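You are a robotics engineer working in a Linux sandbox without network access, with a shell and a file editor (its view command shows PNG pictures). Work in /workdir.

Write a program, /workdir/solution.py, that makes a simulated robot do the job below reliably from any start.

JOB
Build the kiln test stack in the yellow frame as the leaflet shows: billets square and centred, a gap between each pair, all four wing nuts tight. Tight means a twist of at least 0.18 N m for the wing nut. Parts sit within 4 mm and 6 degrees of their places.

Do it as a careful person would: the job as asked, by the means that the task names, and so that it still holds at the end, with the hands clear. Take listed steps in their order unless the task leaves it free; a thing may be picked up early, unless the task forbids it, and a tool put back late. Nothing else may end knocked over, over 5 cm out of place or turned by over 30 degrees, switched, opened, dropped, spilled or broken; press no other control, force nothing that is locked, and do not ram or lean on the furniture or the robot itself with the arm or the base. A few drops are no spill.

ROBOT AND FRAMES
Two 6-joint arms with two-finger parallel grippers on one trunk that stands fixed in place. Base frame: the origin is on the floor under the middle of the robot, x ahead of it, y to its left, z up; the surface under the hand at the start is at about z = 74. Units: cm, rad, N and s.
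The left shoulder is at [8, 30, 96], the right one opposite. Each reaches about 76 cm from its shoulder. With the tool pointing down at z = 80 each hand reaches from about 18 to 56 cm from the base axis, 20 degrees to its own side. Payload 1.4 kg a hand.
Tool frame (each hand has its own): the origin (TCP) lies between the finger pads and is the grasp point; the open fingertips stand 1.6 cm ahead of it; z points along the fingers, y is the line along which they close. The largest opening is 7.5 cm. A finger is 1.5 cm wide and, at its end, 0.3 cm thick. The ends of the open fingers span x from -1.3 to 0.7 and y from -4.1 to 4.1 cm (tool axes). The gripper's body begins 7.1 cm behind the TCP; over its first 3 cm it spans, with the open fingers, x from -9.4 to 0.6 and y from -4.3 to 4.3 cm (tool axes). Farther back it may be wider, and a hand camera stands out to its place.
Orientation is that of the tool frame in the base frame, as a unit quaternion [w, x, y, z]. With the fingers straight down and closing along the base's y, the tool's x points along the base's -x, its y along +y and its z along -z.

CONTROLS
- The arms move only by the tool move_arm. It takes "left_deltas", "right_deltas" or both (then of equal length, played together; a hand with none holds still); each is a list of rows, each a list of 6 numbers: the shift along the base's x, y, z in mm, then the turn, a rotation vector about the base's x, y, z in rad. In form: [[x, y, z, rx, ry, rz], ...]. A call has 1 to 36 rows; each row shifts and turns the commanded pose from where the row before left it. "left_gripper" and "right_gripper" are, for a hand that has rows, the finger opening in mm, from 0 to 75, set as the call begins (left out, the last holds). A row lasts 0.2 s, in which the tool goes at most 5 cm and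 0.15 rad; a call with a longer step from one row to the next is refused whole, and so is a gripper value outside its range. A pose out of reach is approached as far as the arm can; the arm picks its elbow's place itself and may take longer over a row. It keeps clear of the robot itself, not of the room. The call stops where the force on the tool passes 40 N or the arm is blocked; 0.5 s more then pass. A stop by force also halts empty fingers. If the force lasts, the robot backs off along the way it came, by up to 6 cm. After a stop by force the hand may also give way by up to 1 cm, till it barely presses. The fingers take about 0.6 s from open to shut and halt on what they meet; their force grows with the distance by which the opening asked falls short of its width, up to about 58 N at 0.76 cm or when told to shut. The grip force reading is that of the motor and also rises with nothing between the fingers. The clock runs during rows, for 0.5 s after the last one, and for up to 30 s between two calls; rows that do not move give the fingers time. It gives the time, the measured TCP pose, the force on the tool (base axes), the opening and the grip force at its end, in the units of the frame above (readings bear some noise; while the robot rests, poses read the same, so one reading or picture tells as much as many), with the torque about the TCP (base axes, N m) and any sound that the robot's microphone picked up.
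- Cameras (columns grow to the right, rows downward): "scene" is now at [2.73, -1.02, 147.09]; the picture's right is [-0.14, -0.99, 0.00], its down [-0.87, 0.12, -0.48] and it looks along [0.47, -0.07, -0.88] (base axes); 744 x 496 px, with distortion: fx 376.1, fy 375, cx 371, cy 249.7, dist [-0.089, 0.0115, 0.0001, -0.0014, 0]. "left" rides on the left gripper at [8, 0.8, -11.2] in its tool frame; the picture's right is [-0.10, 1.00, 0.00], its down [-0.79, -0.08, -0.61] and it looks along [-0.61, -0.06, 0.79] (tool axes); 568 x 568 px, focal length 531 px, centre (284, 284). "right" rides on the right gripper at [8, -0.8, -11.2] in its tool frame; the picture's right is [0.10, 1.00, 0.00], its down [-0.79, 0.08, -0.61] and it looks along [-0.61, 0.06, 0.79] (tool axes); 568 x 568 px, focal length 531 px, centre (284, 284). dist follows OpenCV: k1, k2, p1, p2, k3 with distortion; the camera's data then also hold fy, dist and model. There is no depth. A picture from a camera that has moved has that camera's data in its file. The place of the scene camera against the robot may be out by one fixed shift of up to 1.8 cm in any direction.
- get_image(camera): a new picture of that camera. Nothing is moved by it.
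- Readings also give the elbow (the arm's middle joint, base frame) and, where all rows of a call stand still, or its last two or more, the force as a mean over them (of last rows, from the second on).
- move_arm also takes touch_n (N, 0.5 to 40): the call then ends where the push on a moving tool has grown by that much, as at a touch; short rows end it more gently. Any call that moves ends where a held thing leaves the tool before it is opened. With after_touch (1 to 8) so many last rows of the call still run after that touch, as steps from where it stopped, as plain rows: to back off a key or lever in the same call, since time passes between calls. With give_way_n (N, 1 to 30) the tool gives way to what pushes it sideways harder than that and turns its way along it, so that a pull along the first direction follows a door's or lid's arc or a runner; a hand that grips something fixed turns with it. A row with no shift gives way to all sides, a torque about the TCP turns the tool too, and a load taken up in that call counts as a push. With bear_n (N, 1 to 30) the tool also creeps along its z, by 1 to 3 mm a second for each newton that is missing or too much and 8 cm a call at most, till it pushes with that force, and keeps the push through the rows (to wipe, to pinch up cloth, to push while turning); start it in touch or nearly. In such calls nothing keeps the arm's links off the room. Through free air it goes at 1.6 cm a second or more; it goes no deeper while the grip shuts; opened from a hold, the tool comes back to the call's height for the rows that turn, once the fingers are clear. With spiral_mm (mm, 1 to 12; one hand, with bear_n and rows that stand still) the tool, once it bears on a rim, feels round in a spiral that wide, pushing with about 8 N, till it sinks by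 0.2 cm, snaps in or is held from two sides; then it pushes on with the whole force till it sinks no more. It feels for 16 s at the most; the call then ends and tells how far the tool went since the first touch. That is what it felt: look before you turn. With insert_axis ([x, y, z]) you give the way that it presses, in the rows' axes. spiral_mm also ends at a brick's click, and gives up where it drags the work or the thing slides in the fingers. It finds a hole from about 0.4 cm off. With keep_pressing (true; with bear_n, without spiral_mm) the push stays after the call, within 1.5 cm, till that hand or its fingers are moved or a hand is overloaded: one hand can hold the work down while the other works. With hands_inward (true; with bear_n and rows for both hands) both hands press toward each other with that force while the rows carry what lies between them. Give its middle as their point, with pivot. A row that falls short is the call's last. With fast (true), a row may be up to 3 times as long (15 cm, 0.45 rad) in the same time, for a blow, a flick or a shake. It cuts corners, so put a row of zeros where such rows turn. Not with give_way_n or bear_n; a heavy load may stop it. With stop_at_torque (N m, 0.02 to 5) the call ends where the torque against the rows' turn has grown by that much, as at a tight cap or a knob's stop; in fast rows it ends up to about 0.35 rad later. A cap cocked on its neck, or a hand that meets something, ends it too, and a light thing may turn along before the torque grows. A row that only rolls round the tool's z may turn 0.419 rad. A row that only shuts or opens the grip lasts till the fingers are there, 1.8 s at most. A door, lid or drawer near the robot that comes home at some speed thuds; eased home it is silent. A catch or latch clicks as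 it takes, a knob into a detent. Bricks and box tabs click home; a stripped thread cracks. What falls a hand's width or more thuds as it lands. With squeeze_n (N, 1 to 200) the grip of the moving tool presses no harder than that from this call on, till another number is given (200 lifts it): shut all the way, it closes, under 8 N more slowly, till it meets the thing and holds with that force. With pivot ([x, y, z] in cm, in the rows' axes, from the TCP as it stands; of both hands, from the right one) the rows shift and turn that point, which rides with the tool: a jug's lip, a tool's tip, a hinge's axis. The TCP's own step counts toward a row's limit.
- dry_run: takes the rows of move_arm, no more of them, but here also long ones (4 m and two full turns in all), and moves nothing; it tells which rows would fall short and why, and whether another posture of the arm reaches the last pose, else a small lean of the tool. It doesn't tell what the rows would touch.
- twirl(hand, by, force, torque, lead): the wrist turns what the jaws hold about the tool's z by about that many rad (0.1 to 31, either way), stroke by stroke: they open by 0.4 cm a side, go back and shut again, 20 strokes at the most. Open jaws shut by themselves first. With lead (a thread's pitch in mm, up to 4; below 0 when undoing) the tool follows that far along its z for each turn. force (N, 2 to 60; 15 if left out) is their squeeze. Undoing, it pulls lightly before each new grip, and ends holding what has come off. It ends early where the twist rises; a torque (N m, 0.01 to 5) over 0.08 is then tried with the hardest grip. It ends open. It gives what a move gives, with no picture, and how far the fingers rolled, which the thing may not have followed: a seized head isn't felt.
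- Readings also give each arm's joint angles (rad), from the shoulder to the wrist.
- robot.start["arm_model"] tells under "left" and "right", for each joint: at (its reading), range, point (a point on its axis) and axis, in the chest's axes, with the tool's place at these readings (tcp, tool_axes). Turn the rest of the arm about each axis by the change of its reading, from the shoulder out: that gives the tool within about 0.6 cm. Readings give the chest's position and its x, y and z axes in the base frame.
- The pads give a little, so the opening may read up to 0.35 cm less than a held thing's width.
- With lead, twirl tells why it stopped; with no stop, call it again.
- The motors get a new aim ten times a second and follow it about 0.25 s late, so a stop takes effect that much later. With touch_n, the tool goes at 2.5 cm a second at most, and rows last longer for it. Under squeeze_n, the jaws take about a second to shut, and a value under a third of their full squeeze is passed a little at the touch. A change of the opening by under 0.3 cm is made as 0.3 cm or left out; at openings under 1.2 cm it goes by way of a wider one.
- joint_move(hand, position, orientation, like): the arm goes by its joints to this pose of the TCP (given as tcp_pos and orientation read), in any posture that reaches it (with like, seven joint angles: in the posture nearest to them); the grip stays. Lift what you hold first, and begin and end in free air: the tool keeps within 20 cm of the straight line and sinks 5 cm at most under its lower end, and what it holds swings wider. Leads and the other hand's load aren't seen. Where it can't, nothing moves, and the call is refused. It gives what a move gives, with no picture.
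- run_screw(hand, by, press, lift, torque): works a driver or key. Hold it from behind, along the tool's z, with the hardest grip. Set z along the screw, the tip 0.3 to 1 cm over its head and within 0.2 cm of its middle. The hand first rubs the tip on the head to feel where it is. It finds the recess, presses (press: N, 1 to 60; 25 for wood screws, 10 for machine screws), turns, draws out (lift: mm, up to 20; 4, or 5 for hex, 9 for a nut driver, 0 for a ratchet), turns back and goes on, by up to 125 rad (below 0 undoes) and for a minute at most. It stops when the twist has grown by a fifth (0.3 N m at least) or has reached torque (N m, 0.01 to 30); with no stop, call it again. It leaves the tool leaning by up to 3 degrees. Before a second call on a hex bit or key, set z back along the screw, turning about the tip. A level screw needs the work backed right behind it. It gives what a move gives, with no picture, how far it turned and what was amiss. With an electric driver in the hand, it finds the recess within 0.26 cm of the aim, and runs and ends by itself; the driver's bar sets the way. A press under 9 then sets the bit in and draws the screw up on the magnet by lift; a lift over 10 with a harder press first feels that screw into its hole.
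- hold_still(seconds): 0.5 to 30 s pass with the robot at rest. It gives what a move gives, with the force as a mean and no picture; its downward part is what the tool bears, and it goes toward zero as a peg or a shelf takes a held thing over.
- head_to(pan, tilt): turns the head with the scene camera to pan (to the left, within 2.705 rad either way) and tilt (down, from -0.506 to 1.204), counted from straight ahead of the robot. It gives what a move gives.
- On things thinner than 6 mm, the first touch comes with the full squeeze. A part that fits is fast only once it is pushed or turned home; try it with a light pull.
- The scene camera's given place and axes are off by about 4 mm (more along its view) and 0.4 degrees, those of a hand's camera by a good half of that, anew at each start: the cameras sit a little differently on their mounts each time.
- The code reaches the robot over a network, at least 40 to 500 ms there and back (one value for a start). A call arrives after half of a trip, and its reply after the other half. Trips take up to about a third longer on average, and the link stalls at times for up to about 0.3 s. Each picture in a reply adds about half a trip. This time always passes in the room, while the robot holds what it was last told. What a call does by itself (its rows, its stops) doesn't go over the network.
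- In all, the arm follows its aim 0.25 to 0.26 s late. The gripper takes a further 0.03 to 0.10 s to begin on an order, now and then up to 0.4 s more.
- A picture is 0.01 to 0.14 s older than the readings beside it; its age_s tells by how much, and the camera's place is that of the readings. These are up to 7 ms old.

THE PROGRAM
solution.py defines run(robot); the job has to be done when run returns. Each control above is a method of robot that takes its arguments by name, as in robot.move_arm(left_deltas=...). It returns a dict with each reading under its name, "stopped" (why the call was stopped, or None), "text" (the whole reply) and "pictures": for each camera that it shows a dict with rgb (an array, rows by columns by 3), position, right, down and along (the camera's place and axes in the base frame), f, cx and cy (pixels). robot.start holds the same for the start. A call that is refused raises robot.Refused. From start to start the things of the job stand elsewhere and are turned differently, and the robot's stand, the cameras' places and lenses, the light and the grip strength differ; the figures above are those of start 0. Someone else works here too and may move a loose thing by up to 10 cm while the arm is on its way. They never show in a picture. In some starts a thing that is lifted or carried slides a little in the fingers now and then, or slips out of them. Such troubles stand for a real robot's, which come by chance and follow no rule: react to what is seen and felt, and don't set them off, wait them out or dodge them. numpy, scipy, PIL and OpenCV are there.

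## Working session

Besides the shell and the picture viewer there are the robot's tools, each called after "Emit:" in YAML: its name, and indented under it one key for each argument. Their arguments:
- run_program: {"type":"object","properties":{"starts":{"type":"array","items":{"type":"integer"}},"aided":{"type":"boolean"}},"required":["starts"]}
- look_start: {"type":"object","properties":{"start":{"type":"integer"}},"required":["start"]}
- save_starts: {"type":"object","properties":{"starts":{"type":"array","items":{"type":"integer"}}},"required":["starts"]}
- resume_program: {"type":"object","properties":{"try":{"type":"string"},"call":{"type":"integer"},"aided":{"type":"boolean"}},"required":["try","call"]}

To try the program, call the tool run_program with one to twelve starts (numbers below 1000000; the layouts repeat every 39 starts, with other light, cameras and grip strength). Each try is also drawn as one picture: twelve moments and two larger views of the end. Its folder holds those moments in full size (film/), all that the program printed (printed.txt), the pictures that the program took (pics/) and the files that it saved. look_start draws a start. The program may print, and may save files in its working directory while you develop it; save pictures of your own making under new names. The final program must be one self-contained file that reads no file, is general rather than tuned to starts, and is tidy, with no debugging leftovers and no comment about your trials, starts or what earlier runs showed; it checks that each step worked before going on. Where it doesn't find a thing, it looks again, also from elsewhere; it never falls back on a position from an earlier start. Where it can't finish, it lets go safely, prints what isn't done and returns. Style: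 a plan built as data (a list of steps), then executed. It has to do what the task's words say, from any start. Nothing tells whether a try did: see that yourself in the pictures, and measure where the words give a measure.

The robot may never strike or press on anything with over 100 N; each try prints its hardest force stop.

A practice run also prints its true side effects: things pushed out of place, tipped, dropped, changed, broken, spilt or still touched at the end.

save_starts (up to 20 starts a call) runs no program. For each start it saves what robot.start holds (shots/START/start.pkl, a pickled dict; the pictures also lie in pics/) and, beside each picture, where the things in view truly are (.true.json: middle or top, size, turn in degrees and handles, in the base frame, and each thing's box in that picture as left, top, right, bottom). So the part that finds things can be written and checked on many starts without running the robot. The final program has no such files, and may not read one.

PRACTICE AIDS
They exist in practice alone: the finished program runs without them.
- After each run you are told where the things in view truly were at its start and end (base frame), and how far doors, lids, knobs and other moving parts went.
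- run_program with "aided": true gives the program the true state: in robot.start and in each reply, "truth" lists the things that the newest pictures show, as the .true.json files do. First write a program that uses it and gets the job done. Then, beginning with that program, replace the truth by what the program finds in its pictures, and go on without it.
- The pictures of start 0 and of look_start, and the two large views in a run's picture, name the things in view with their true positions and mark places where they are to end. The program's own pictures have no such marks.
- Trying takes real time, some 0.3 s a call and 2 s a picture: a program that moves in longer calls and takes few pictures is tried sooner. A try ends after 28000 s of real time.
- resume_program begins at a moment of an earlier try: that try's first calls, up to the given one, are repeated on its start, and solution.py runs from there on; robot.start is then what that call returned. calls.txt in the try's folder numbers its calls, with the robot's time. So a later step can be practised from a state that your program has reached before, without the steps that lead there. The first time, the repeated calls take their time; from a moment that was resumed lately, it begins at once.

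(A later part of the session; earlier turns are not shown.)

```bash
cd /workdir; cat src/e_arm.py src/f_room.py
```

```text
# ---------------------------------------------------------------- the arms

JOINTS = [0, 1, 3, 4, 5, 6]
FRICTION = np.array([4, 11, 7, 5.5, 6.5, 5]) * 1e-3   # how far each moving joint trails its aim
STIFFNESS = np.array([80, 80, 80, 10, 10, 10])         # N m per rad
JERK = 0.0015                                          # how far off its aim a moved joint sticks
JOINT_SETS = np.array(list(itertools.product((0, 1), repeat=6)))[1:]
PARKED = np.array([-1.5, 0.08, 1.75, 1.32, 1.57, 0.0])
TIP = np.array([0.1, 0.0, 1.5])                        # middle of the fingers' ends, tool frame
SIGHT = np.array([-0.42, 0.0, 0.9])                    # where the hand's camera sees past the fingers
STRAIGHT_ELBOW = 0.5
BALL = unit(np.array(list(itertools.product((-1.0, 0.0, 1.0), repeat=3))))

# What calibration finds out about an arm, with the spread expected beforehand.
ERRORS = {"offset": [0.035] * 6, "sag": [0.015] * 4, "play": [0.001],
          "base": [1.0, 1.0, 0.4, 0.01, 0.01, 0.012], "mount": [0.2, 0.15, 0.22, 0.004, 0.004, 0.004]}
ERROR_AT = dict(zip(ERRORS, np.split(np.arange(23), np.cumsum([len(v) for v in ERRORS.values()])[:-1])))
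PLAY = 0.0027


@functools.lru_cache(64)
def hand_spheres(opening):
    """Spheres (x, y, z, radius) that cover the hand, in the tool frame."""
    spheres = []
    finger = ((1.35, -0.35, 0.15), (0.7, -0.9, 0.2), (0.0, -1.5, 0.27), (-1.0, -2.4, 0.38), (-2.0, -3.3, 0.5),
              (-3.2, -5.0, 0.7), (-4.6, -8.7, 0.9), (-6.2, -8.4, 1.15))
    for side, (z, front, radius) in itertools.product((-1, 1), finger):
        back = 0.7 - radius
        for x in np.linspace(front, back, int((back - front) / (0.6 + 1.2 * radius)) + 2):
            spheres.append((x, side * (opening / 2 + radius + 0.03 * (1.5 - z)), z, radius))
    spheres += [(x, y, -7.9, 1.2) for x in np.linspace(-8.5, -0.4, 5) for y in np.linspace(-3.6, 3.6, 5)]
    spheres += [(-4.8, 0, z, 3.2) for z in (-10.5, -13.5, -16.5)] + [(-8.5, 0, -10, 2.0), (-8.5, 0, -16.5, 3.6)]
    spheres += [(x, 0, -11.6, 0.9) for x in np.arange(-1.0, 6.0, 1.2)] + [(7.6, y, -12, 1.9) for y in (-0.5, 0.5)]
    return np.array(spheres)


def hand_outlines(opening):
    """Corner points of the convex pieces of the hand that its own camera sees."""
    pieces = [[(0.65, 0, 1.5), (0.65, 0.27, 1.5), (-0.47, 0, 1.5), (-1.73, 0, 0.05), (0.65, 0.72, -0.95)],
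              [(-1.73, 0, 0.05), (0.65, 0.72, -0.95), (-3.94, 0.15, -2.42), (-7, 0.25, -4), (0.8, 2.3, -5.9),
               (0.9, 2.35, -6.6), (0.7, 2.35, -8), (0.7, 0.4, -8), (-7, 0.3, -8)]]
    outlines = [(np.array(piece) + Y * opening / 2) * (1, side, 1) for piece in pieces for side in (-1, 1)]
    rack = [(x, y - opening / 2, z) for x in (-1, 0.8) for y in (-2.3, 3.7) for z in (-6.35, -8)]
    rail = [(x, y, z) for x in (-1, 0.8) for y in (-4.6, 4.6) for z in (-7.35, -9)]
    return outlines + [np.array(rack), np.array(rail)]


class Arm:
    """One arm: its kinematics, what is known of their errors, and its moves."""

    def __init__(self, robot, side):
        self.robot, self.side, self.sign = robot, side, 1 if side == "left" else -1
        start = robot.start
        model = start["arm_model"][side]
        chest = pose(start["chest position"], Rotation.from_matrix(np.array(start["chest axes"]).T).as_matrix())
        self.zero = np.array(model["at"])[JOINTS]
        self.limits = np.array(model["range"])[JOINTS] + (0.05, -0.05)
        self.limits[2, 0] = STRAIGHT_ELBOW
        self.points = carry(chest, np.array(model["point"])[JOINTS])
        self.axes = unit(np.array(model["axis"])[JOINTS] @ chest[:3, :3].T)
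        self.home = chest @ pose(model["tcp"], Rotation.from_matrix(np.array(model["tool_axes"]).T).as_matrix())
        self.screws = np.zeros((6, 4, 4))
        for screw, axis, point in zip(self.screws, self.axes, self.points):
            screw[:3, :3], screw[:3, 3] = cross_matrix(axis), np.cross(point, axis)
        self.errors = np.zeros(23)
        self.doubt = np.diag(np.concatenate(list(ERRORS.values())) ** 2)
        self.slack, self.play = np.zeros(6), 0.0
        self.held = self.grip = self.span = self.taken_at = None
        self.local = pose()
        self.looks = 0
        self.q = None
        self.read(start)
        self.mount = inverse(self.nominal(self.q)) @ View(start["pictures"][side]).T

    # ---- kinematics

    def links(self, Q):
        angle = (np.asarray(Q) - self.zero)[..., None, None]
        steps = np.eye(4) + np.sin(angle) * self.screws + (1 - np.cos(angle)) * (self.screws @ self.screws)
        for i in range(1, 6):
            steps[..., i, :, :] = steps[..., i - 1, :, :] @ steps[..., i, :, :]
        return steps

    def nominal(self, Q):
        return self.links(Q)[..., 5, :, :] @ self.home

    def skeleton(self, Q):
        """The tool pose, and a point and the axis of each joint."""
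        links = self.links(Q)
        points = np.einsum("...ijk,ik->...ij", links[..., :3, :3], self.points) + links[..., :3, 3]
        return links[..., 5, :, :] @ self.home, points, np.einsum("...ijk,ik->...ij", links[..., :3, :3], self.axes)

    def jacobian(self, Q):
        T, points, axes = self.skeleton(Q)
        return np.concatenate([np.cross(axes, T[..., None, :3, 3] - points), axes], -1).swapaxes(-1, -2)

    def tool(self, Q=None, errors=None):
        """The true tool pose at these motor angles, by the calibration."""
        Q = self.q if Q is None else Q
        errors = self.errors if errors is None else errors
        T, points, axes = self.skeleton(Q)
        weight = T[..., :3, :] @ (-4.4, 0, -11, 1)
        load = (np.cross(weight[..., None, :] - points, -Z) * axes).sum(-1) / 30
        sag = np.r_[0, errors[ERROR_AT["sag"]], 0] * load
        play = np.r_[self.play * (PLAY + errors[ERROR_AT["play"]]), np.zeros(5)]
        about = pose(self.points[0])
        base = nudged(about, errors[ERROR_AT["base"]]) @ inverse(about)
        return self.local @ base @ self.nominal(Q + errors[ERROR_AT["offset"]] + sag - play)

    def camera(self, q=None, errors=None):
        errors = self.errors if errors is None else errors
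        return self.tool(q, errors) @ nudged(self.mount, errors[ERROR_AT["mount"]])

    def solve(self, targets, seed=None):
        """Motor angles for true tool poses, and which of them are within reach."""
        targets = np.asarray(targets)
        wanted = targets.reshape(-1, 4, 4)
        if seed is None:
            wrist = wanted[:, :3, :] @ (-4.4, 0, -17, 1) - self.points[0]
            bearing = np.arctan2(wrist[:, 1], wrist[:, 0])
            heading = np.arctan2(-wanted[:, 0, 1], wanted[:, 1, 1])
            Q = np.tile([0, 0.5, 1.4, 1.1, np.pi / 2, 0], (len(wanted), 1))
            Q[:, 0] = -self.sign * bearing
            Q[:, 5] = np.clip(self.sign * wrapped(heading - bearing), -2, 2)
        else:
            Q = np.broadcast_to(seed, (len(wanted), 6)).copy()
        scale = np.array([1, 1, 1, 20, 20, 20])
        miss, busy = np.zeros(len(Q)), np.arange(len(Q))
        for _ in range(25):
            T = self.tool(Q[busy])
            turns = Rotation.from_matrix(wanted[busy, :3, :3] @ T[:, :3, :3].swapaxes(1, 2)).as_rotvec()
            error = np.c_[wanted[busy, :3, 3] - T[:, :3, 3], turns] * scale
            miss[busy] = np.linalg.norm(error, axis=1)
            going = miss[busy] > 0.002
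            busy, error = busy[going], error[going]
            if not len(busy):
                break
            J = self.jacobian(Q[busy]) * scale[:, None]
            step = np.linalg.solve(J.swapaxes(1, 2) @ J + 0.3 * np.eye(6), J.swapaxes(1, 2) @ error[..., None])[..., 0]
            step /= np.maximum(np.abs(step).max(1, keepdims=True) / 0.4, 1)
            Q[busy] = np.clip(Q[busy] + step, *self.limits.T)
        return Q.reshape(*targets.shape[:-2], 6), (miss < 0.03).reshape(targets.shape[:-2])

    def spheres(self, Q, local, true=True):
        """Middles and radii of spheres given in the tool frame, and of some that cover the forearm."""
        T, points, _ = self.skeleton(Q)
        T = self.tool(Q) if true else T
        hand = local[:, :3] @ T[..., :3, :3].swapaxes(-1, -2) + T[..., None, :3, 3]
        share = np.linspace(0, 1, 6)[:, None]
        forearm = points[..., 2:3, :] * (1 - share) + points[..., 3:4, :] * share
        return np.concatenate([hand, forearm], -2), np.r_[local[:, 3], np.full(6, 4.5)]

    # ---- calibration

    def camera_jacobian(self, q=None):
        here = self.camera(q)
        return np.array([twist_between(here, self.camera(q, self.errors + 1e-4 * d)) for d in np.eye(23)]).T / 1e-4

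    def learn(self, jacobian, prior, twist, covariance):
        """Kalman update from a fit that turned a prior into this twist and covariance."""
        gain = self.doubt @ jacobian.T @ np.linalg.inv(prior)
        self.errors = self.errors + gain @ twist
        self.doubt = self.doubt - gain @ (prior - covariance) @ gain.T

    def look(self):
        view = View(self.robot.get_image(camera=self.side)["pictures"][self.side])
        self.local = pose()
        self.looks += 1
        view.T = self.camera()
        self.mask(view)
        return view

    def fit(self, view, things, free, screens, needed=0.6):
        """Fits the camera and the free things to a view, and learns from it if it fits well."""
        before = [(node, node.T) for node in (view, *free)]
        jacobian = self.camera_jacobian()
        prior = jacobian @ self.doubt @ jacobian.T + spread(0.04, 0.0012)
        fit = Fit([view], things, {view: prior, **free}, screens).search(3).refine()
        support, points = fit.support(*free)
        twist = twist_between(before[0][1], view.T)
        surprise = twist @ np.linalg.solve(prior, twist)
        note("fit", self.side, [t.kind for t in things], support, points, surprise, twist)
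        if support < needed or points < 25 or surprise > 80:
            for node, T in before:
                node.T = T
            return False
        self.local = pose()
        self.learn(jacobian, prior * max(1, surprise / 15), twist, fit.covariance[:6, :6])
        self.local = view.T @ inverse(self.camera())
        return True

    def mask(self, view, margin=3):
        view.hidden[:] = 0
        for corners in hand_outlines(self.opening):
            view.paint(view.hidden, carry(self.tool(), corners))
        view.hidden = cv2.dilate(view.hidden, np.ones((2 * margin + 1,) * 2, np.uint8))
        view.edge_maps.clear()

    def hide_in(self, view):
        """Marks what this arm hides from the scene camera."""
        middles, radii = self.spheres(self.q, hand_spheres(self.opening))
        points = self.skeleton(self.q)[1]
        links = [(a + (b - a) * share, 4.2) for a, b in zip(points, points[1:5]) for share in np.linspace(0, 1, 9)]
        for middle, radius in [*zip(middles[:-6], radii + 0.5), *links]:
            view.paint(view.hidden, middle + radius * BALL)

    def find_fingertips(self, view):
        """Learns how the camera sits on the hand from where it shows the fingertips."""
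        at = ERROR_AT["mount"]
        view.hidden[:] = 0
        view.edge_maps.clear()
        view.T = before = nudged(self.mount, self.errors[at])
        prior = self.doubt[np.ix_(at, at)] + spread(0.03, 0.001)
        fit = Fit([view], [Thing("fingers", pose(), Fingertips(self.opening))], {view: prior}).search(3).refine()
        found = fit.support()[0] > 0.8
        if found:
            self.learn(np.eye(23)[at], prior, twist_between(before, view.T), fit.covariance)
        view.T = self.camera()
        self.mask(view)
        return found

    # ---- moving

    def read(self, reply):
        """Takes the joint angles from a reply, sharpened by its finer tool position."""
        w, x, y, z = reply[self.side + "_orientation"]
        tool = pose(reply[self.side + "_tcp_pos"], Rotation.from_quat([x, y, z, w]).as_matrix())
        q = np.array(reply[self.side + "_joint angles"])[JOINTS]
        scale = np.array([1 / 0.008] * 3 + [1 / 0.0007] * 3)
        rows = np.vstack([self.jacobian(q) * scale[:, None], np.eye(6) / 0.0005])
        q = q + np.linalg.lstsq(rows, np.r_[twist_between(self.nominal(q), tool) * scale, np.zeros(6)], rcond=None)[0]
        if self.q is not None:
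            self.play = float(np.clip(self.play + (q[0] - self.q[0]) / PLAY, -1, 1))
        self.q, self.reply = q, reply
        self.opening = reply[self.side + "_width"]
        self.force, self.torque = np.array(reply[self.side + "_force"]), np.array(reply[self.side + "_ft_torque"])
        if self.held:
            self.held.T = self.tool() @ self.grip

    def send(self, aims, opening=None, **options):
        """Plays motor aims as rows of the commanded tool pose. Tells whether all of them ran."""
        poses = self.nominal(np.vstack([self.q + self.slack, aims]))
        rows = []
        for a, b in zip(poses, poses[1:]):
            twist = twist_between(a, b)
            parts = int(max(norm(twist[:3]) / 4.8, norm(twist[3:]) / 0.145)) + 1
            rows += [(twist * (10, 10, 10, 1, 1, 1) / parts).tolist()] * parts
        if opening is not None:
            options[self.side + "_gripper"] = float(np.clip(10 * opening, 0, 75))
        for i in range(0, len(rows), 36):
            reply = self.robot.move_arm(**{self.side + "_deltas": rows[i:i + 36]}, **options)
            self.read(reply)
            if self.held:
                check(self.opening > self.span - 0.7, "the %s slipped out of the fingers" % self.held.kind)
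            if reply["stopped"] or "out of reach" in reply["text"]:
                return False
        return True

    def follow(self, path, touching=False, wait=0, **options):
        """Follows motor angles, each joint's aim leading by what friction holds it back.

        In touch with something, the lead that the push takes is kept in mind too."""
        path = np.atleast_2d(path)
        start, slack, aims = self.q, self.slack, []
        way, since = np.zeros(6), start.copy()
        for q in path:
            moving = np.abs(q - since) > 0.0008
            way = np.where(moving, np.sign(q - since), way)
            if not aims and len(path) > 1:
                first = np.sign(path[:4][-1] - start) * (np.abs(path[:4][-1] - start) > 0.002)
                aims.append(start + np.where(first != 0, 0.8 * first * FRICTION, slack))
            since = np.where(moving, q, since)
            aims.append(q + np.where(way != 0, way * FRICTION, slack))
        done = self.send([start + slack] * wait + aims, **options)
        lead = aims[-1] - self.q
        if not done:
            line = np.vstack([np.linspace(a, b, 10) for a, b in zip([start + slack] + aims, aims)]) - self.q
            self.slack = line[np.linalg.norm(line, axis=1).argmin()] * ("row's line" in self.reply["text"])
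        elif touching:
            self.slack = lead
        else:
            followed = (way != 0) & (np.abs(self.q - start) > 0.0015)
            lead = np.clip(lead, -1.4 * FRICTION, 1.4 * FRICTION)
            self.slack = np.where(followed, (lead + way * FRICTION) / 2, np.clip(lead, -FRICTION, FRICTION))
        return done

    def glide(self, corners, speed=4.0, **options):
        """Goes through motor angles in straight joint moves, easing out and in."""
        corners = np.vstack([self.q, corners])
        self.local = pose()
        path = []
        for a, b in zip(corners, corners[1:]):
            T = self.nominal(a + (b - a) * np.linspace(0, 1, 5)[:, None])
            twists = np.array([twist_between(u, v) for u, v in zip(T, T[1:])])
            length = max(np.linalg.norm(twists[:, :3], axis=1).sum(), 30 * np.linalg.norm(twists[:, 3:], axis=1).sum())
            path.append(a + (b - a) * eased(length, speed)[:, None])
        return self.follow(np.vstack(path), **options)

    def line(self, target, speed=1.5, **options):
        """Moves the tool straight to a true pose, as far as that is within reach."""
        here = self.tool()
        twist = twist_between(here, target)
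        shares = eased(max(norm(twist[:3]), 25 * norm(twist[3:])), speed)
        path, reached = self.solve([nudged(here, twist * share) for share in shares], self.q)
        path = path[np.logical_and.accumulate(reached)]
        return bool(len(path)) and self.follow(path, **options) and bool(reached.all())

    def settle(self, target, within=0.08, points=(TIP,), depth=1.0, tries=6):
        """Creeps till some points of the tool are where the target pose has them.

        The joints move in small jerks, so only those that are worth it are moved."""
        weights = np.array([1, 1, depth])
        for attempt in range(tries + 1):
            here, J = self.tool(), self.jacobian(self.q)
            offsets = (carry(target, points) - carry(here, points)) * weights
            tilt = twist_between(here, target)[3:]
            miss = max(np.linalg.norm(offsets, axis=1).max(), 3 * norm(tilt))
            if miss < within or attempt == tries:
                break
            levers = carry(here, points) - here[:3, 3]
            rows = np.vstack([((J[:3].T + np.cross(J[3:].T, lever)) * weights).T for lever in levers] + [3 * J[3:]])
            error = np.r_[offsets.ravel(), 3 * tilt]
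            steps = [np.linalg.lstsq(np.vstack([rows * chosen, np.eye(6)]), np.r_[error, np.zeros(6)], rcond=None)[0] for chosen in JOINT_SETS]
            costs = [norm(error - rows @ step) ** 2 + norm(rows * chosen * JERK) ** 2 for step, chosen in zip(steps, JOINT_SETS)]
            self.follow(self.q + steps[int(np.argmin(costs))])
        note("settle", attempt, miss)
        return miss

    def set_fingers(self, opening, squeeze=200):
        self.send([self.q + self.slack], opening, squeeze_n=squeeze)

    def relax(self):
        """Stops pushing on what the hand touches."""
        self.send([self.q])
        self.slack = np.zeros(6)

    def feel_in(self, way):
        """Bears on a rim and feels round till the held thing sinks along the way."""
        way = self.nominal(self.q)[:3, :3] @ self.tool()[:3, :3].T @ way
        self.send([self.q + self.slack] * 2, bear_n=8, spiral_mm=3, insert_axis=way.tolist())
        self.slack = -self.jacobian(self.q).T @ np.r_[self.force / 100, self.torque] / STIFFNESS

    def is_parked(self):
        return np.abs(self.q - PARKED).max() < 0.1

    def hold(self, thing):
        self.held, self.grip, self.span = thing, inverse(self.tool()) @ thing.T, self.opening


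def eased(length, speed):
    """Shares of a way, row by row, that start and end slowly."""
    count = int(1.5 * length / speed) + (3 if length > 0.5 else 1)
    share = np.arange(1, count + 1) / count
    return share * share * (3 - 2 * share)


# ---------------------------------------------------------------- keeping clear

def obstacle(kind, low, high, T=None):
    return Thing(kind, pose() if T is None else T, Shape(boxes=[(low, high)]))


PLATFORM = (-9, -44, 80), (14.2, 44, 89.6)
# The robot's platform and mast, with the distance that its controller keeps from them.
BODY = Thing("body", pose(), Shape(boxes=[((-11, -45.5, 76), (17, 45.5, 89.6)), ((-9, -8, 80), (7, 8, 160))]))


def part_spheres(thing):
    """Spheres that fill a part, in its own frame."""
    if thing.kind == "nut":
        return np.array([(0, 0, 0.7, 0.9), (-1.4, 0, 1.5, 0.7), (1.4, 0, 1.5, 0.7)])
    half = thing.shape.boxes[0, 1]
    radius = half[2]
    across = np.linspace(-1, 1, 3 if half[1] > 2 else 2) * (half[1] - radius)
    return np.array([(x, y, 0, radius) for x in np.linspace(-1, 1, 15) * (half[0] - 0.7 * radius) for y in across])


def clearance(middles, radii, things, table=True):
    """The least gap between each set of spheres and the things."""
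    gap = (middles[..., 2] - radii - TABLE).min(-1) if table else np.full(middles.shape[:-2], 10.0)
    low, high = middles.reshape(-1, 3).min(0) - 8, middles.reshape(-1, 3).max(0) + 8
    for thing in things:
        solids = thing.shape.solids
        corners = carry(thing.T, list(itertools.product(*zip(solids[:, 0].min(0), solids[:, 1].max(0)))))
        if (corners.max(0) > low).all() and (corners.min(0) < high).all():
            reach = radii[:, None] + 3
            near = ((middles > corners.min(0) - reach) & (middles < corners.max(0) + reach)).all(-1)
            gaps = np.full(near.shape, 3.0)
            gaps[near] = thing.distance(middles[near]) - np.broadcast_to(radii, near.shape)[near]
            gap = np.minimum(gap, gaps.min(-1))
    return np.minimum(gap, 3.0)


def arm_clearance(arm, Q, things, opening=None, load=None, table=True):
    """The least gap of the arm at each posture; load is a part and its pose in the tool."""
    local = hand_spheres(arm.opening if opening is None else opening)
    if load:
        spheres = part_spheres(load[0])
        local = np.vstack([local, np.c_[carry(load[1], spheres[:, :3]), spheres[:, 3]]])
    body_gap = clearance(*arm.spheres(Q, local, true=False), [BODY], table=False)
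    return np.minimum(clearance(*arm.spheres(Q, local), things, table), 3 * body_gap)


def route(arm, goal, things, margin=1.8, opening=None):
    """Postures through which the arm gets to the goal clear of all things, or None."""
    load = (arm.held, arm.grip) if arm.held else None

    def gaps(Q):
        return arm_clearance(arm, Q, things, opening, load)

    ends = np.array([arm.q, goal])
    end_gaps, end_places = gaps(ends), arm.tool(ends)[:, :3, 3]

    def free(a, b):
        Q = a + (b - a) * np.linspace(0, 1, int(np.abs(b - a).max() / 0.03) + 3)[:, None]
        travel = np.linalg.norm(arm.tool(Q)[:, None, :3, 3] - end_places, axis=2)
        needed = np.minimum(margin, (end_gaps - 0.15 + margin / 12 * travel).min(1))
        return all((gaps(Q[i::3]) >= needed[i::3]).all() for i in (1, 2, 0))

    if free(*ends):
        return [goal]
    random = np.random.default_rng(0)
    share = random.uniform(-0.1, 1.1, (500, 1))
    stops = ends[0] + (ends[1] - ends[0]) * np.clip(share + random.normal(0, 0.15, (500, 6)), 0, 1)
    stops += random.normal((0, -0.6, 0, -0.5, 0, 0), (0.6, 0.7, 0.8, 0.7, 0.3, 0.6), (500, 6)) * random.uniform(0.1, 0.7, (500, 1))
    lifted, reached = arm.solve([raised(T, up) for T in arm.tool(ends) for up in (3, 6, 10, 14)], np.repeat(ends, 4, 0))
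    stops = np.clip(np.vstack([stops, lifted[reached]]), *arm.limits.T)
    T = arm.tool(stops)
    stops = stops[(T[:, 2, 2] < -0.45) & (T[:, 2, 3] < 108) & (gaps(stops) > margin)]

    def length(a, b):
        return np.linalg.norm((a - b) * (1, 1, 0.8, 0.6, 0.5, 0.4), axis=-1)

    stops = stops[np.argsort(length(stops, ends[0]) + length(stops, ends[1]))][:150]
    leaving, arriving = [], []
    for stop in stops:
        leaves, arrives = free(ends[0], stop), free(stop, goal)
        if leaves and arrives:
            return [stop, goal]
        pairs = [(stop, other) for other in arriving[:4]] if leaves else [(other, stop) for other in leaving[:4]] if arrives else []
        for a, b in pairs:
            if free(a, b):
                return [a, b, goal]
        if leaves or arrives:
            (leaving if leaves else arriving).append(stop)
    return None
```

```bash
cd /workdir; cat src/g_scene.py src/h_parts.py
```

```text
# ---------------------------------------------------------------- the room

COUNTS = {"red": 2, "green": 2, "blue": 2, "sticker": 4, "bar": 2, "nut": 4}


class Room:
    """What is known of the things, kept up to date from the cameras. The frame is the datum."""

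    def __init__(self, robot):
        self.robot = robot
        self.arms = [Arm(robot, side) for side in ("left", "right")]
        self.frame = self.leaflet = self.table = None
        self.parts = []
        self.blanks = []        # spots that looked like nuts and were none
        self.last_seen = []     # where the part that was missed last had been
        self.setbacks = 0       # failed attempts at the present step
        self.random = np.random.default_rng(0)
        self.scene_error = np.zeros(6)
        self.head, self.turned = robot.start["head pan, tilt"], 0.0

    def things(self, *but):
        known = [self.frame, self.leaflet, *self.parts]
        return [thing for thing in known if thing and thing not in but]

    def landmarks(self):
        """What a hand's camera goes by: the frame, and the clamp bars once they hide it."""
        return [self.frame] + [part for part in self.parts if part.kind == "bar" and part.placed]

    def loose(self, kind):
        return [part for part in self.parts if part.kind == kind and not part.placed]

    def placed_at(self, kind, goal):
        near = [part for part in self.parts if part.kind == kind and part.placed and norm(part.T[:3, 3] - goal[:3, 3]) < 2.5]
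        return near[0] if near else None

    def missing(self, kind):
        return max(0, COUNTS[kind] - sum(part.kind == kind for part in self.parts))

    def forget(self, part):
        self.parts.remove(part)
        self.last_seen = [part.T[:3, 3]]

    def variety(self, count=None):
        """Chance costs that grow with the setbacks, so that a step is tried in other ways."""
        return self.random.uniform(0, 0.8 * self.setbacks, count)

    # ---- moving among the things

    def go(self, arm, goal, opening=None):
        """Takes an arm to a posture by a free way, with the other one parked."""
        for other in self.arms:
            if other is not arm:
                self.park(other)
        self.travel(arm, goal, opening)

    def travel(self, arm, goal, opening=None):
        widest = max(arm.opening, opening or 0)
        for margin in (1.8, 0.9, 0.4):
            way = route(arm, goal, self.things(arm.held), margin, widest)
            if way:
                return check(arm.glide(way, opening=opening), "the arm was stopped on its way")
        raise Trouble("no free way for the arm")

    def park(self, arm):
        if not arm.is_parked():
            self.travel(arm, PARKED)

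    # ---- the scene camera

    def scene(self, turned=0.0):
        """A view from the head with the arms out of the way, its pose put right by the frame."""
        for arm in self.arms:
            self.park(arm)
        if turned != self.turned:
            self.robot.head_to(pan=self.head[0] + turned, tilt=self.head[1])
            self.turned = turned
        view = View(self.robot.get_image(camera="scene")["pictures"]["scene"])
        given = view.T
        view.T = nudged(given, self.scene_error)
        for arm in self.arms:
            arm.hide_in(view)
        view.paint(view.hidden, np.array(list(itertools.product(*np.linspace(*PLATFORM, 9).T[:2], [PLATFORM[1][2]]))))
        if self.frame:
            frame, free = self.frame, {view: spread(0.3, 0.004)}
        else:
            _, x, y, yaw = candidates(view, "frame", TABLE + 1, (42, 0, 40), 1, np.arange(-0.8, 0.81, 0.1))[0]
            frame = Thing("frame", flat(x, y, TABLE, yaw))
            free = {frame: sliding(frame, 1.5, 1.5, 0.08), view: spread((0, 0, 0.8), 0.007)}
        fit = Fit([view], [frame], free, self.parts, spacing=3).search().refine()
        note("scene", fit.support())
        if fit.support()[0] > 0.5:
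            self.frame, self.scene_error = frame, twist_between(given, view.T)
        else:
            view.T = nudged(given, self.scene_error)
        return view

    def in_sight(self, view, part):
        points = carry(part.T, part_spheres(part)[:, :3])
        shown = view.shows(points, 8)
        for thing in self.things(part):
            shown &= ~thing.covers(view.T[:3, 3], points, 0.3)
        return shown.mean() > 0.7

    def survey(self):
        """Finds the parts on the table anew, turning the head where some don't show."""
        spots = []
        for turned in (0, 0.45, -0.45):
            view = self.scene(turned)
            if not turned:
                self.parts = [part for part in self.parts if not (lies_low(part.T) and self.in_sight(view, part))]
            if self.frame:
                self.leaflet = self.leaflet or find_leaflet(view, self.frame)
                self.table = self.table or TablePlan(view, self.things())
                spots += self.search_view(view)
                if sum(map(self.missing, COUNTS)) == len(self.nuts_at(spots)):
                    break
        check(self.frame, "the frame isn't in sight")
        self.parts += self.nuts_at(spots)
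        note("survey", [(p.kind, p.T[:2, 3].round(1), round(np.degrees(yaw_of(p.T)))) for p in self.parts if not p.placed], view=view, things=self.parts)

    def search_view(self, view, close=False):
        """Adds the missing long parts that a view shows. Gives the spots that may be nuts."""
        area = (*self.frame.T[:2, 3] + (10, 0), 70)
        for kind in COUNTS:
            if kind != "nut" and self.missing(kind):
                self.parts += find_long_parts(view, kind, self.missing(kind), self.things(), area, self.table, 0.8 if close else 0.4)
        return TablePlan(view, self.things(), self.table if close else None).spots()

    def nuts_at(self, spots):
        nuts = []
        spots = [(score * 0.3 ** sum(norm((place - blank)[:2]) < 1.5 for blank in self.blanks), place) for score, place in spots]
        for score, place in sorted(spots, key=lambda spot: -spot[0]):
            apart = all(thing.distance(place) > 0.6 for thing in self.things() + nuts)
            if score > 1.3 * 0.75 ** self.setbacks and apart and len(nuts) < self.missing("nut"):
                nuts.append(Thing("nut", flat(*place[:2], TABLE), NUT_ANY_WAY))
        return nuts

    def oversee(self, parts):
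        """Measures from the head where parts lie on the stack. Tells whether they all show."""
        view, found = self.scene(), True
        for part in parts:
            before = part.T
            fit = Fit([view], [part], {part: sliding(part, 0.5, 0.3, 0.02)}, self.things(), spacing=2).search().refine()
            note("overseen", part.kind, fit.support(), twist_between(before, part.T), view=view, things=[self.frame, part])
            if fit.support()[0] < 0.5:
                part.T, found = before, False
        return found

    # ---- the hand cameras

    def calibrate(self, arm, count=6):
        """Looks at the frame from the postures that tell most about the arm's errors."""
        random = np.random.default_rng(1)
        tools = []
        for yaw, pitch, roll, z, dx, dy in random.uniform((-0.6, -0.2, -0.3, 97, -4, -4), (1.9, 0.55, 0.3, 101, 4, 4), (300, 6)):
            R = turn(-Z * arm.sign * yaw) @ turn(-Y * pitch) @ turn(X * roll) @ DOWN
            eye, sight = R @ arm.mount[:3, 3], R @ SIGHT
            aim = self.frame.T[:3, 3] + (dx, dy, 4)
            tools.append(pose(aim + sight * (z + eye[2] - aim[2]) / sight[2] - eye, R))
        Q, reached = arm.solve(tools)
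        Q = Q[reached & (arm_clearance(arm, Q, self.things()) > 2.9) & (arm.tool(Q)[:, 0, 3] > 20)][:40]
        jacobians = [arm.camera_jacobian(q) for q in Q]
        good = 0
        for _ in range(2 * count):
            gains = [np.linalg.slogdet(J @ arm.doubt @ J.T + spread(0.08, 0.003))[1] for J in jacobians]
            best = int(np.argmax(gains - 0.8 * np.linalg.norm(Q - arm.q, axis=1) - 9 * (np.abs(Q - arm.q).max(1) < 0.1)))
            self.go(arm, Q[best], (4.0, 7.5, 1.5)[good % 3])
            view = arm.look()
            if arm.looks <= 3:
                arm.find_fingertips(view)
            good += arm.fit(view, [self.frame], {}, self.parts)
            if good == count:
                return
        raise Trouble("the %s hand's camera doesn't make out the frame" % arm.side)

    def look(self, arm):
        """A view from the hand, its pose put right by the frame where that shows."""
        view = arm.look()
        if sum(len(Edges(view, thing, self.things()).points) for thing in self.landmarks()) > 80:
            arm.fit(view, self.landmarks(), {}, self.parts)
        if arm.held:
            arm.held.T = arm.tool() @ arm.grip
        return view

    def find_again(self, arm, part):
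        """Measures a part that rests on a level support. Tells whether it is about where it was."""
        view = self.look(arm)
        if part.kind == "nut":
            found = arm.fit(view, [part], {part: sliding(part, 0.3, 0.3, 0.1) + rocking(part)}, self.things(), 0.65)
        else:
            found = arm.fit(view, [part], {part: sliding(part, 0.8, 0.5, 0.04)}, self.things(), 0.55)
        note("found", part.kind, found, part.T[:3, 3], np.degrees(yaw_of(part.T)), view=view, things=[self.frame, part])
        return found

    def confirm(self, arm, part):
        if not self.find_again(arm, part):
            self.forget(part)
            raise Trouble("the %s isn't where it was" % part.kind)

    def see_held(self, arm):
        """Measures how the held part sits in the fingers."""
        view, part = self.look(arm), arm.held
        expected = part.T
        axes = np.kron(np.eye(2), turn(Z * facing_of(arm.tool())))
        for shift, angle in ((0.3, 0.04), (1.0, 0.2)):
            part.T = expected
            prior = axes @ spread((shift, 0.06, 0.6 * shift), (0.02, angle, 0.015)) @ axes.T
            fit = Fit([view], [part], {part: prior}, self.things(), spacing=6).search(3).refine()
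            note("held", part.kind, fit.support(), axes.T @ twist_between(expected, part.T), view=view, things=[self.frame, part])
            if fit.support()[0] > 0.6:
                return arm.hold(part)
        part.T = expected
        raise Trouble("the %s doesn't show in the fingers" % part.kind)


# ---------------------------------------------------------------- billets, stickers and bars

HOVER = 4.5
HALF_TURN = flat(0, 0, 0, np.pi)


def grips_of(part):
    """Tool poses in a part's frame with the hand facing along its x, and what each costs."""
    grips, costs = [], []
    for pitch, back, lift in itertools.product((-0.15, 0, 0.15, 0.3, 0.42, 0.54, 0.66),
                                               (-3, -1.5, 0, 1.2, 2.2, 3.3, 4.4, 5.5, 7, 8.6), (0.3, 0.8)):
        low = -HEIGHT[part.kind] / 2 + lift + (0 if is_strip(part) else 0.1 * HEIGHT[part.kind])
        R = turn(-Y * pitch) @ DOWN
        grips.append(pose((-back - 0.8 * np.sin(pitch), 0, low + TIP[2] * np.cos(pitch) + 0.6 * abs(np.sin(pitch))), R))
        x, _, z = carry(inverse(grips[-1]), (-ROD_X - 0.2 if is_strip(part) else -9.6, 0, HEIGHT[part.kind] / 2))
        blind_end = (8 - x) / (11.2 + z) < 0.21
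        costs.append(0.06 * back ** 2 + 3 * (pitch - 0.2) ** 2 + 2.5 * (lift - 0.3) + 3 * blind_end)
    return np.array(grips), np.array(costs)


def bearing_of(arm, T):
    return np.arctan2(*(T[:3, 3] - arm.points[0])[1::-1])


def tightness(arm, Q):
    """A cost for postures near the ends of the joints' ranges."""
    room = np.minimum(Q - arm.limits[:, 0], arm.limits[:, 1] - Q)
    return (10 * np.maximum(0.2 - room, 0)).sum(-1)


def access(room, arm, part, tools, rise, openings, spare=0.0):
    """For tool poses at a part: the cost of coming down to each from above, and the best opening."""
    heights = np.linspace(0, rise, max(3, int(rise / 2.5) + 1))
    Q, reached = arm.solve([[raised(T, height) for height in heights] for T in tools])
    reached = reached.all(1) & (Q[..., 2] > STRAIGHT_ELBOW + spare).all(1)
    costs = np.full((len(openings), len(tools)), np.inf)
    if reached.any():
        for i, opening in enumerate(openings):
            gap = arm_clearance(arm, Q[reached], room.things(part), opening, table=False).min(1)
            cost = tightness(arm, Q[reached]).max(1) + 4 * np.maximum(0.5 - gap, 0) + 0.5 * i
            costs[i, reached] = np.where(gap > -0.05, cost, np.inf)
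    return costs.min(0) + room.variety(len(tools)), np.array(openings)[costs.argmin(0)]


def pick_options(room, arm, part):
    """For each grip its cost at the part, the opening, and the way round that the part is taken."""
    grips, _ = grips_of(part)
    openings = width_of(part) + np.array([1.7, 1.1, 0.7])
    options = [access(room, arm, part, part.T @ way @ grips, HOVER, openings, 0.12) for way in (pose(), HALF_TURN)]
    costs, openings = np.array(options).swapaxes(0, 1)
    way = costs.argmin(0)
    crossing = 0.1 * max(0, arm.sign * (room.frame.T[1, 3] - part.T[1, 3]))
    return costs.min(0) + crossing, openings[way, np.arange(len(grips))], way


def entry_height(part, goal):
    """How far above its goal a part is clear of the rods, or of what lies on the table."""
    if lies_low(goal):
        return HOVER
    return TABLE + ROD_TOP + HEIGHT[part.kind] / 2 - goal[2, 3] + 1.2


def place_options(room, arm, part, goal, grips):
    rise = entry_height(part, goal)
    costs = np.array([access(room, arm, part, goal @ way @ grips, rise, [width_of(part) + 0.8])[0] for way in (pose(), HALF_TURN)])
    return costs.min(0), costs.argmin(0)


class Move:
    """How one arm takes a part and lays it down at a goal."""

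    def __init__(self, cost, arm, part, grip, opening, goal):
        self.cost, self.arm, self.part, self.grip, self.opening, self.goal = cost, arm, part, grip, opening, goal


def plan_move(room, part, goal, picks, reach=5.6):
    """The best move of a part to a goal, or None; reach is how far from its middle it may be held."""
    grips, grip_costs = grips_of(part)
    moves = []
    for arm, (costs, openings, ways) in picks.items():
        usable = np.flatnonzero(np.isfinite(costs) & (np.abs(grips[:, 0, 3]) < reach + 0.6))
        if len(usable):
            place_costs, place_ways = place_options(room, arm, part, goal, grips[usable])
            total = (costs + grip_costs)[usable] + place_costs + 0.5 * arm.is_parked()
            i, best = total.argmin(), usable[total.argmin()]
            flip = HALF_TURN if ways[best] else pose()
            end = goal @ HALF_TURN if ways[best] != place_ways[i] else goal
            moves.append(Move(total[i], arm, part, flip @ grips[best], openings[best], end))
    return cheapest(moves)


def cheapest(plans):
    return min((plan for plan in plans if plan and np.isfinite(plan.cost)), key=lambda plan: plan.cost, default=None)


def all_picks(room, part):
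    return {arm: pick_options(room, arm, part) for arm in room.arms}


def pick(room, move):
    arm, part = move.arm, move.part
    room.go(arm, arm.solve(raised(part.T @ move.grip, HOVER))[0], move.opening)
    room.confirm(arm, part)
    tool = part.T @ move.grip
    above = raised(tool, 1.6 if part.kind == "nut" else HEIGHT[part.kind] + 0.3)
    arm.line(above)
    arm.settle(above, 0.3 * (move.opening - width_of(part)), depth=0.3, tries=3)
    arm.line(tool)
    check(arm.tool()[2, 3] < tool[2, 3] + 0.7, "the fingers met something")
    arm.settle(tool, 0.17, tries=2)
    arm.set_fingers(0)
    note("closed", arm.opening, arm.force)
    check(abs(arm.opening - width_of(part)) < 0.5, "the fingers missed the %s" % part.kind)
    part.placed = False
    closing = arm.tool()[:3, 1]
    part.T = shifted(part.T, closing * (closing @ (arm.tool()[:3, 3] - part.T[:3, 3])))
    arm.hold(part)
    arm.taken_at = arm.tool()
    check(arm.line(raised(arm.tool(), HOVER - 1)), "the %s didn't come up" % part.kind)
    room.see_held(arm)


def tool_for(arm, goal):
    return goal @ inverse(arm.grip)


def ends_of(arm):
    """The holes of the held part, or like points on a billet, in the tool frame."""
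    return carry(arm.grip, [(end * ROD_X, 0, -HEIGHT[arm.held.kind] / 2) for end in (-1, 1)])


def let_go(arm, rest, rise):
    """Opens the fingers, which leaves the held part at the pose rest, and draws the hand up."""
    part, arm.held = arm.held, None
    part.T = rest
    arm.set_fingers(width_of(part) + 0.9)
    arm.line(raised(arm.tool(), rise), 2.5)


def lay_down(room, arm, goal, within):
    part = arm.held
    rise = entry_height(part, goal)
    Q, reached = arm.solve(raised(tool_for(arm, goal), rise))
    check(reached, "the place is out of reach with this grip")
    room.go(arm, Q)
    room.see_held(arm)
    check(arm.line(raised(tool_for(arm, goal), 1.2), 2), "the %s met something" % part.kind)
    room.see_held(arm)
    arm.settle(raised(tool_for(arm, goal), 0.5), within, ends_of(arm), depth=0.3)
    arm.line(raised(tool_for(arm, goal), -0.05))
    note("down", twist_between(goal, part.T), arm.force)
    let_go(arm, goal, min(rise, 6))


def dipped(arm, q, depth):
    """The posture that is lower by a turn of the shoulder alone."""
    return q - np.eye(6)[1] * depth / arm.jacobian(q)[2, 1]


def thread_on(room, arm, goal):
    """Lowers a sticker or bar over its two rods."""
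    part = arm.held
    rise = entry_height(part, goal)
    entry = raised(goal, rise - 1.2)
    Q, reached = arm.solve(raised(tool_for(arm, goal), rise))
    check(reached, "the rods are out of reach with this grip")
    room.go(arm, Q)
    for attempt in range(5):
        for _ in range(3):
            room.see_held(arm)
            above = arm.tool(dipped(arm, arm.solve(tool_for(arm, entry), arm.q)[0], -0.55))
            before = arm.q
            arm.settle(above, 0.07, ends_of(arm), depth=0.25)
            if np.abs(arm.q - before).max() < 0.01:
                break
        depth = part.T[2, 3] - entry[2, 3] + 0.8
        arm.follow([dipped(arm, arm.q, depth * share) for share in eased(depth, 0.3)], touching=True)
        note("dipped", twist_between(entry, part.T), arm.force)
        room.see_held(arm)
        heights = carry(arm.tool(), ends_of(arm))[:, 2] - TABLE - ROD_TOP
        note("heights", heights, twist_between(entry, part.T))
        if heights.max() < -0.2:
            break
        arm.line(raised(arm.tool(), 0.7 - heights.min()))
    else:
        raise Trouble("the %s's holes don't find the rods" % part.kind)
    arm.line(raised(tool_for(arm, goal), 0.1), 1.5)
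    note("down", twist_between(goal, part.T), arm.force)
    check(part.T[2, 3] < goal[2, 3] + 1.0, "the %s sticks on the rods" % part.kind)
    let_go(arm, goal, min(rise, 6))


def sits_at(part, goal):
    shift, angle = norm(part.T[:3, 3] - goal[:3, 3]), abs(wrapped(yaw_of(part.T) - yaw_of(goal), np.pi))
    note("placed", part.kind, (part.T - goal)[:2, 3], np.degrees(angle))
    return shift < 0.27 and angle < 0.04


def stack_part(room, kind, goal):
    """Brings a part of this kind to its place in the stack."""
    for _ in range(8):
        if room.placed_at(kind, goal):
            return
        parts = room.loose(kind)
        check(parts, "no loose %s is in sight" % kind)
        picks = {part: all_picks(room, part) for part in [part for part in parts if not lies_low(part.T)] or parts}
        move = cheapest([plan_move(room, part, goal, options) for part, options in picks.items()])
        if not move:
            bring_nearer(room, picks, goal)
            continue
        arm, part = move.arm, move.part
        note("move", kind, arm.side, move.cost, part.T[:2, 3], move.grip[:3, 3], np.arccos(-move.grip[2, 2]), move.opening)
        pick(room, move)
        if is_strip(part):
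            thread_on(room, arm, move.goal)
        else:
            lay_down(room, arm, move.goal, 0.1)
        if not (room.find_again(arm, part) or room.oversee([part])):
            room.forget(part)
            raise Trouble("the %s isn't where it was laid" % kind)
        part.placed = sits_at(part, goal)
        if part.placed and is_strip(part):
            part.T = move.goal
    raise Trouble("the %s can't be brought to its place" % kind)


def true_up(room, kind, *goals):
    """Checks a pair of billets from above, and lays anew one that is off its place."""
    for _ in range(4):
        for goal in goals:
            stack_part(room, kind, goal)
        parts = [room.placed_at(kind, goal) for goal in goals]
        room.oversee(parts)
        astray = [part for part, goal in zip(parts, goals) if not sits_at(part, goal)]
        if not astray:
            return
        astray[0].placed = False
    raise Trouble("the %s billets don't lie square and centred" % kind)
```

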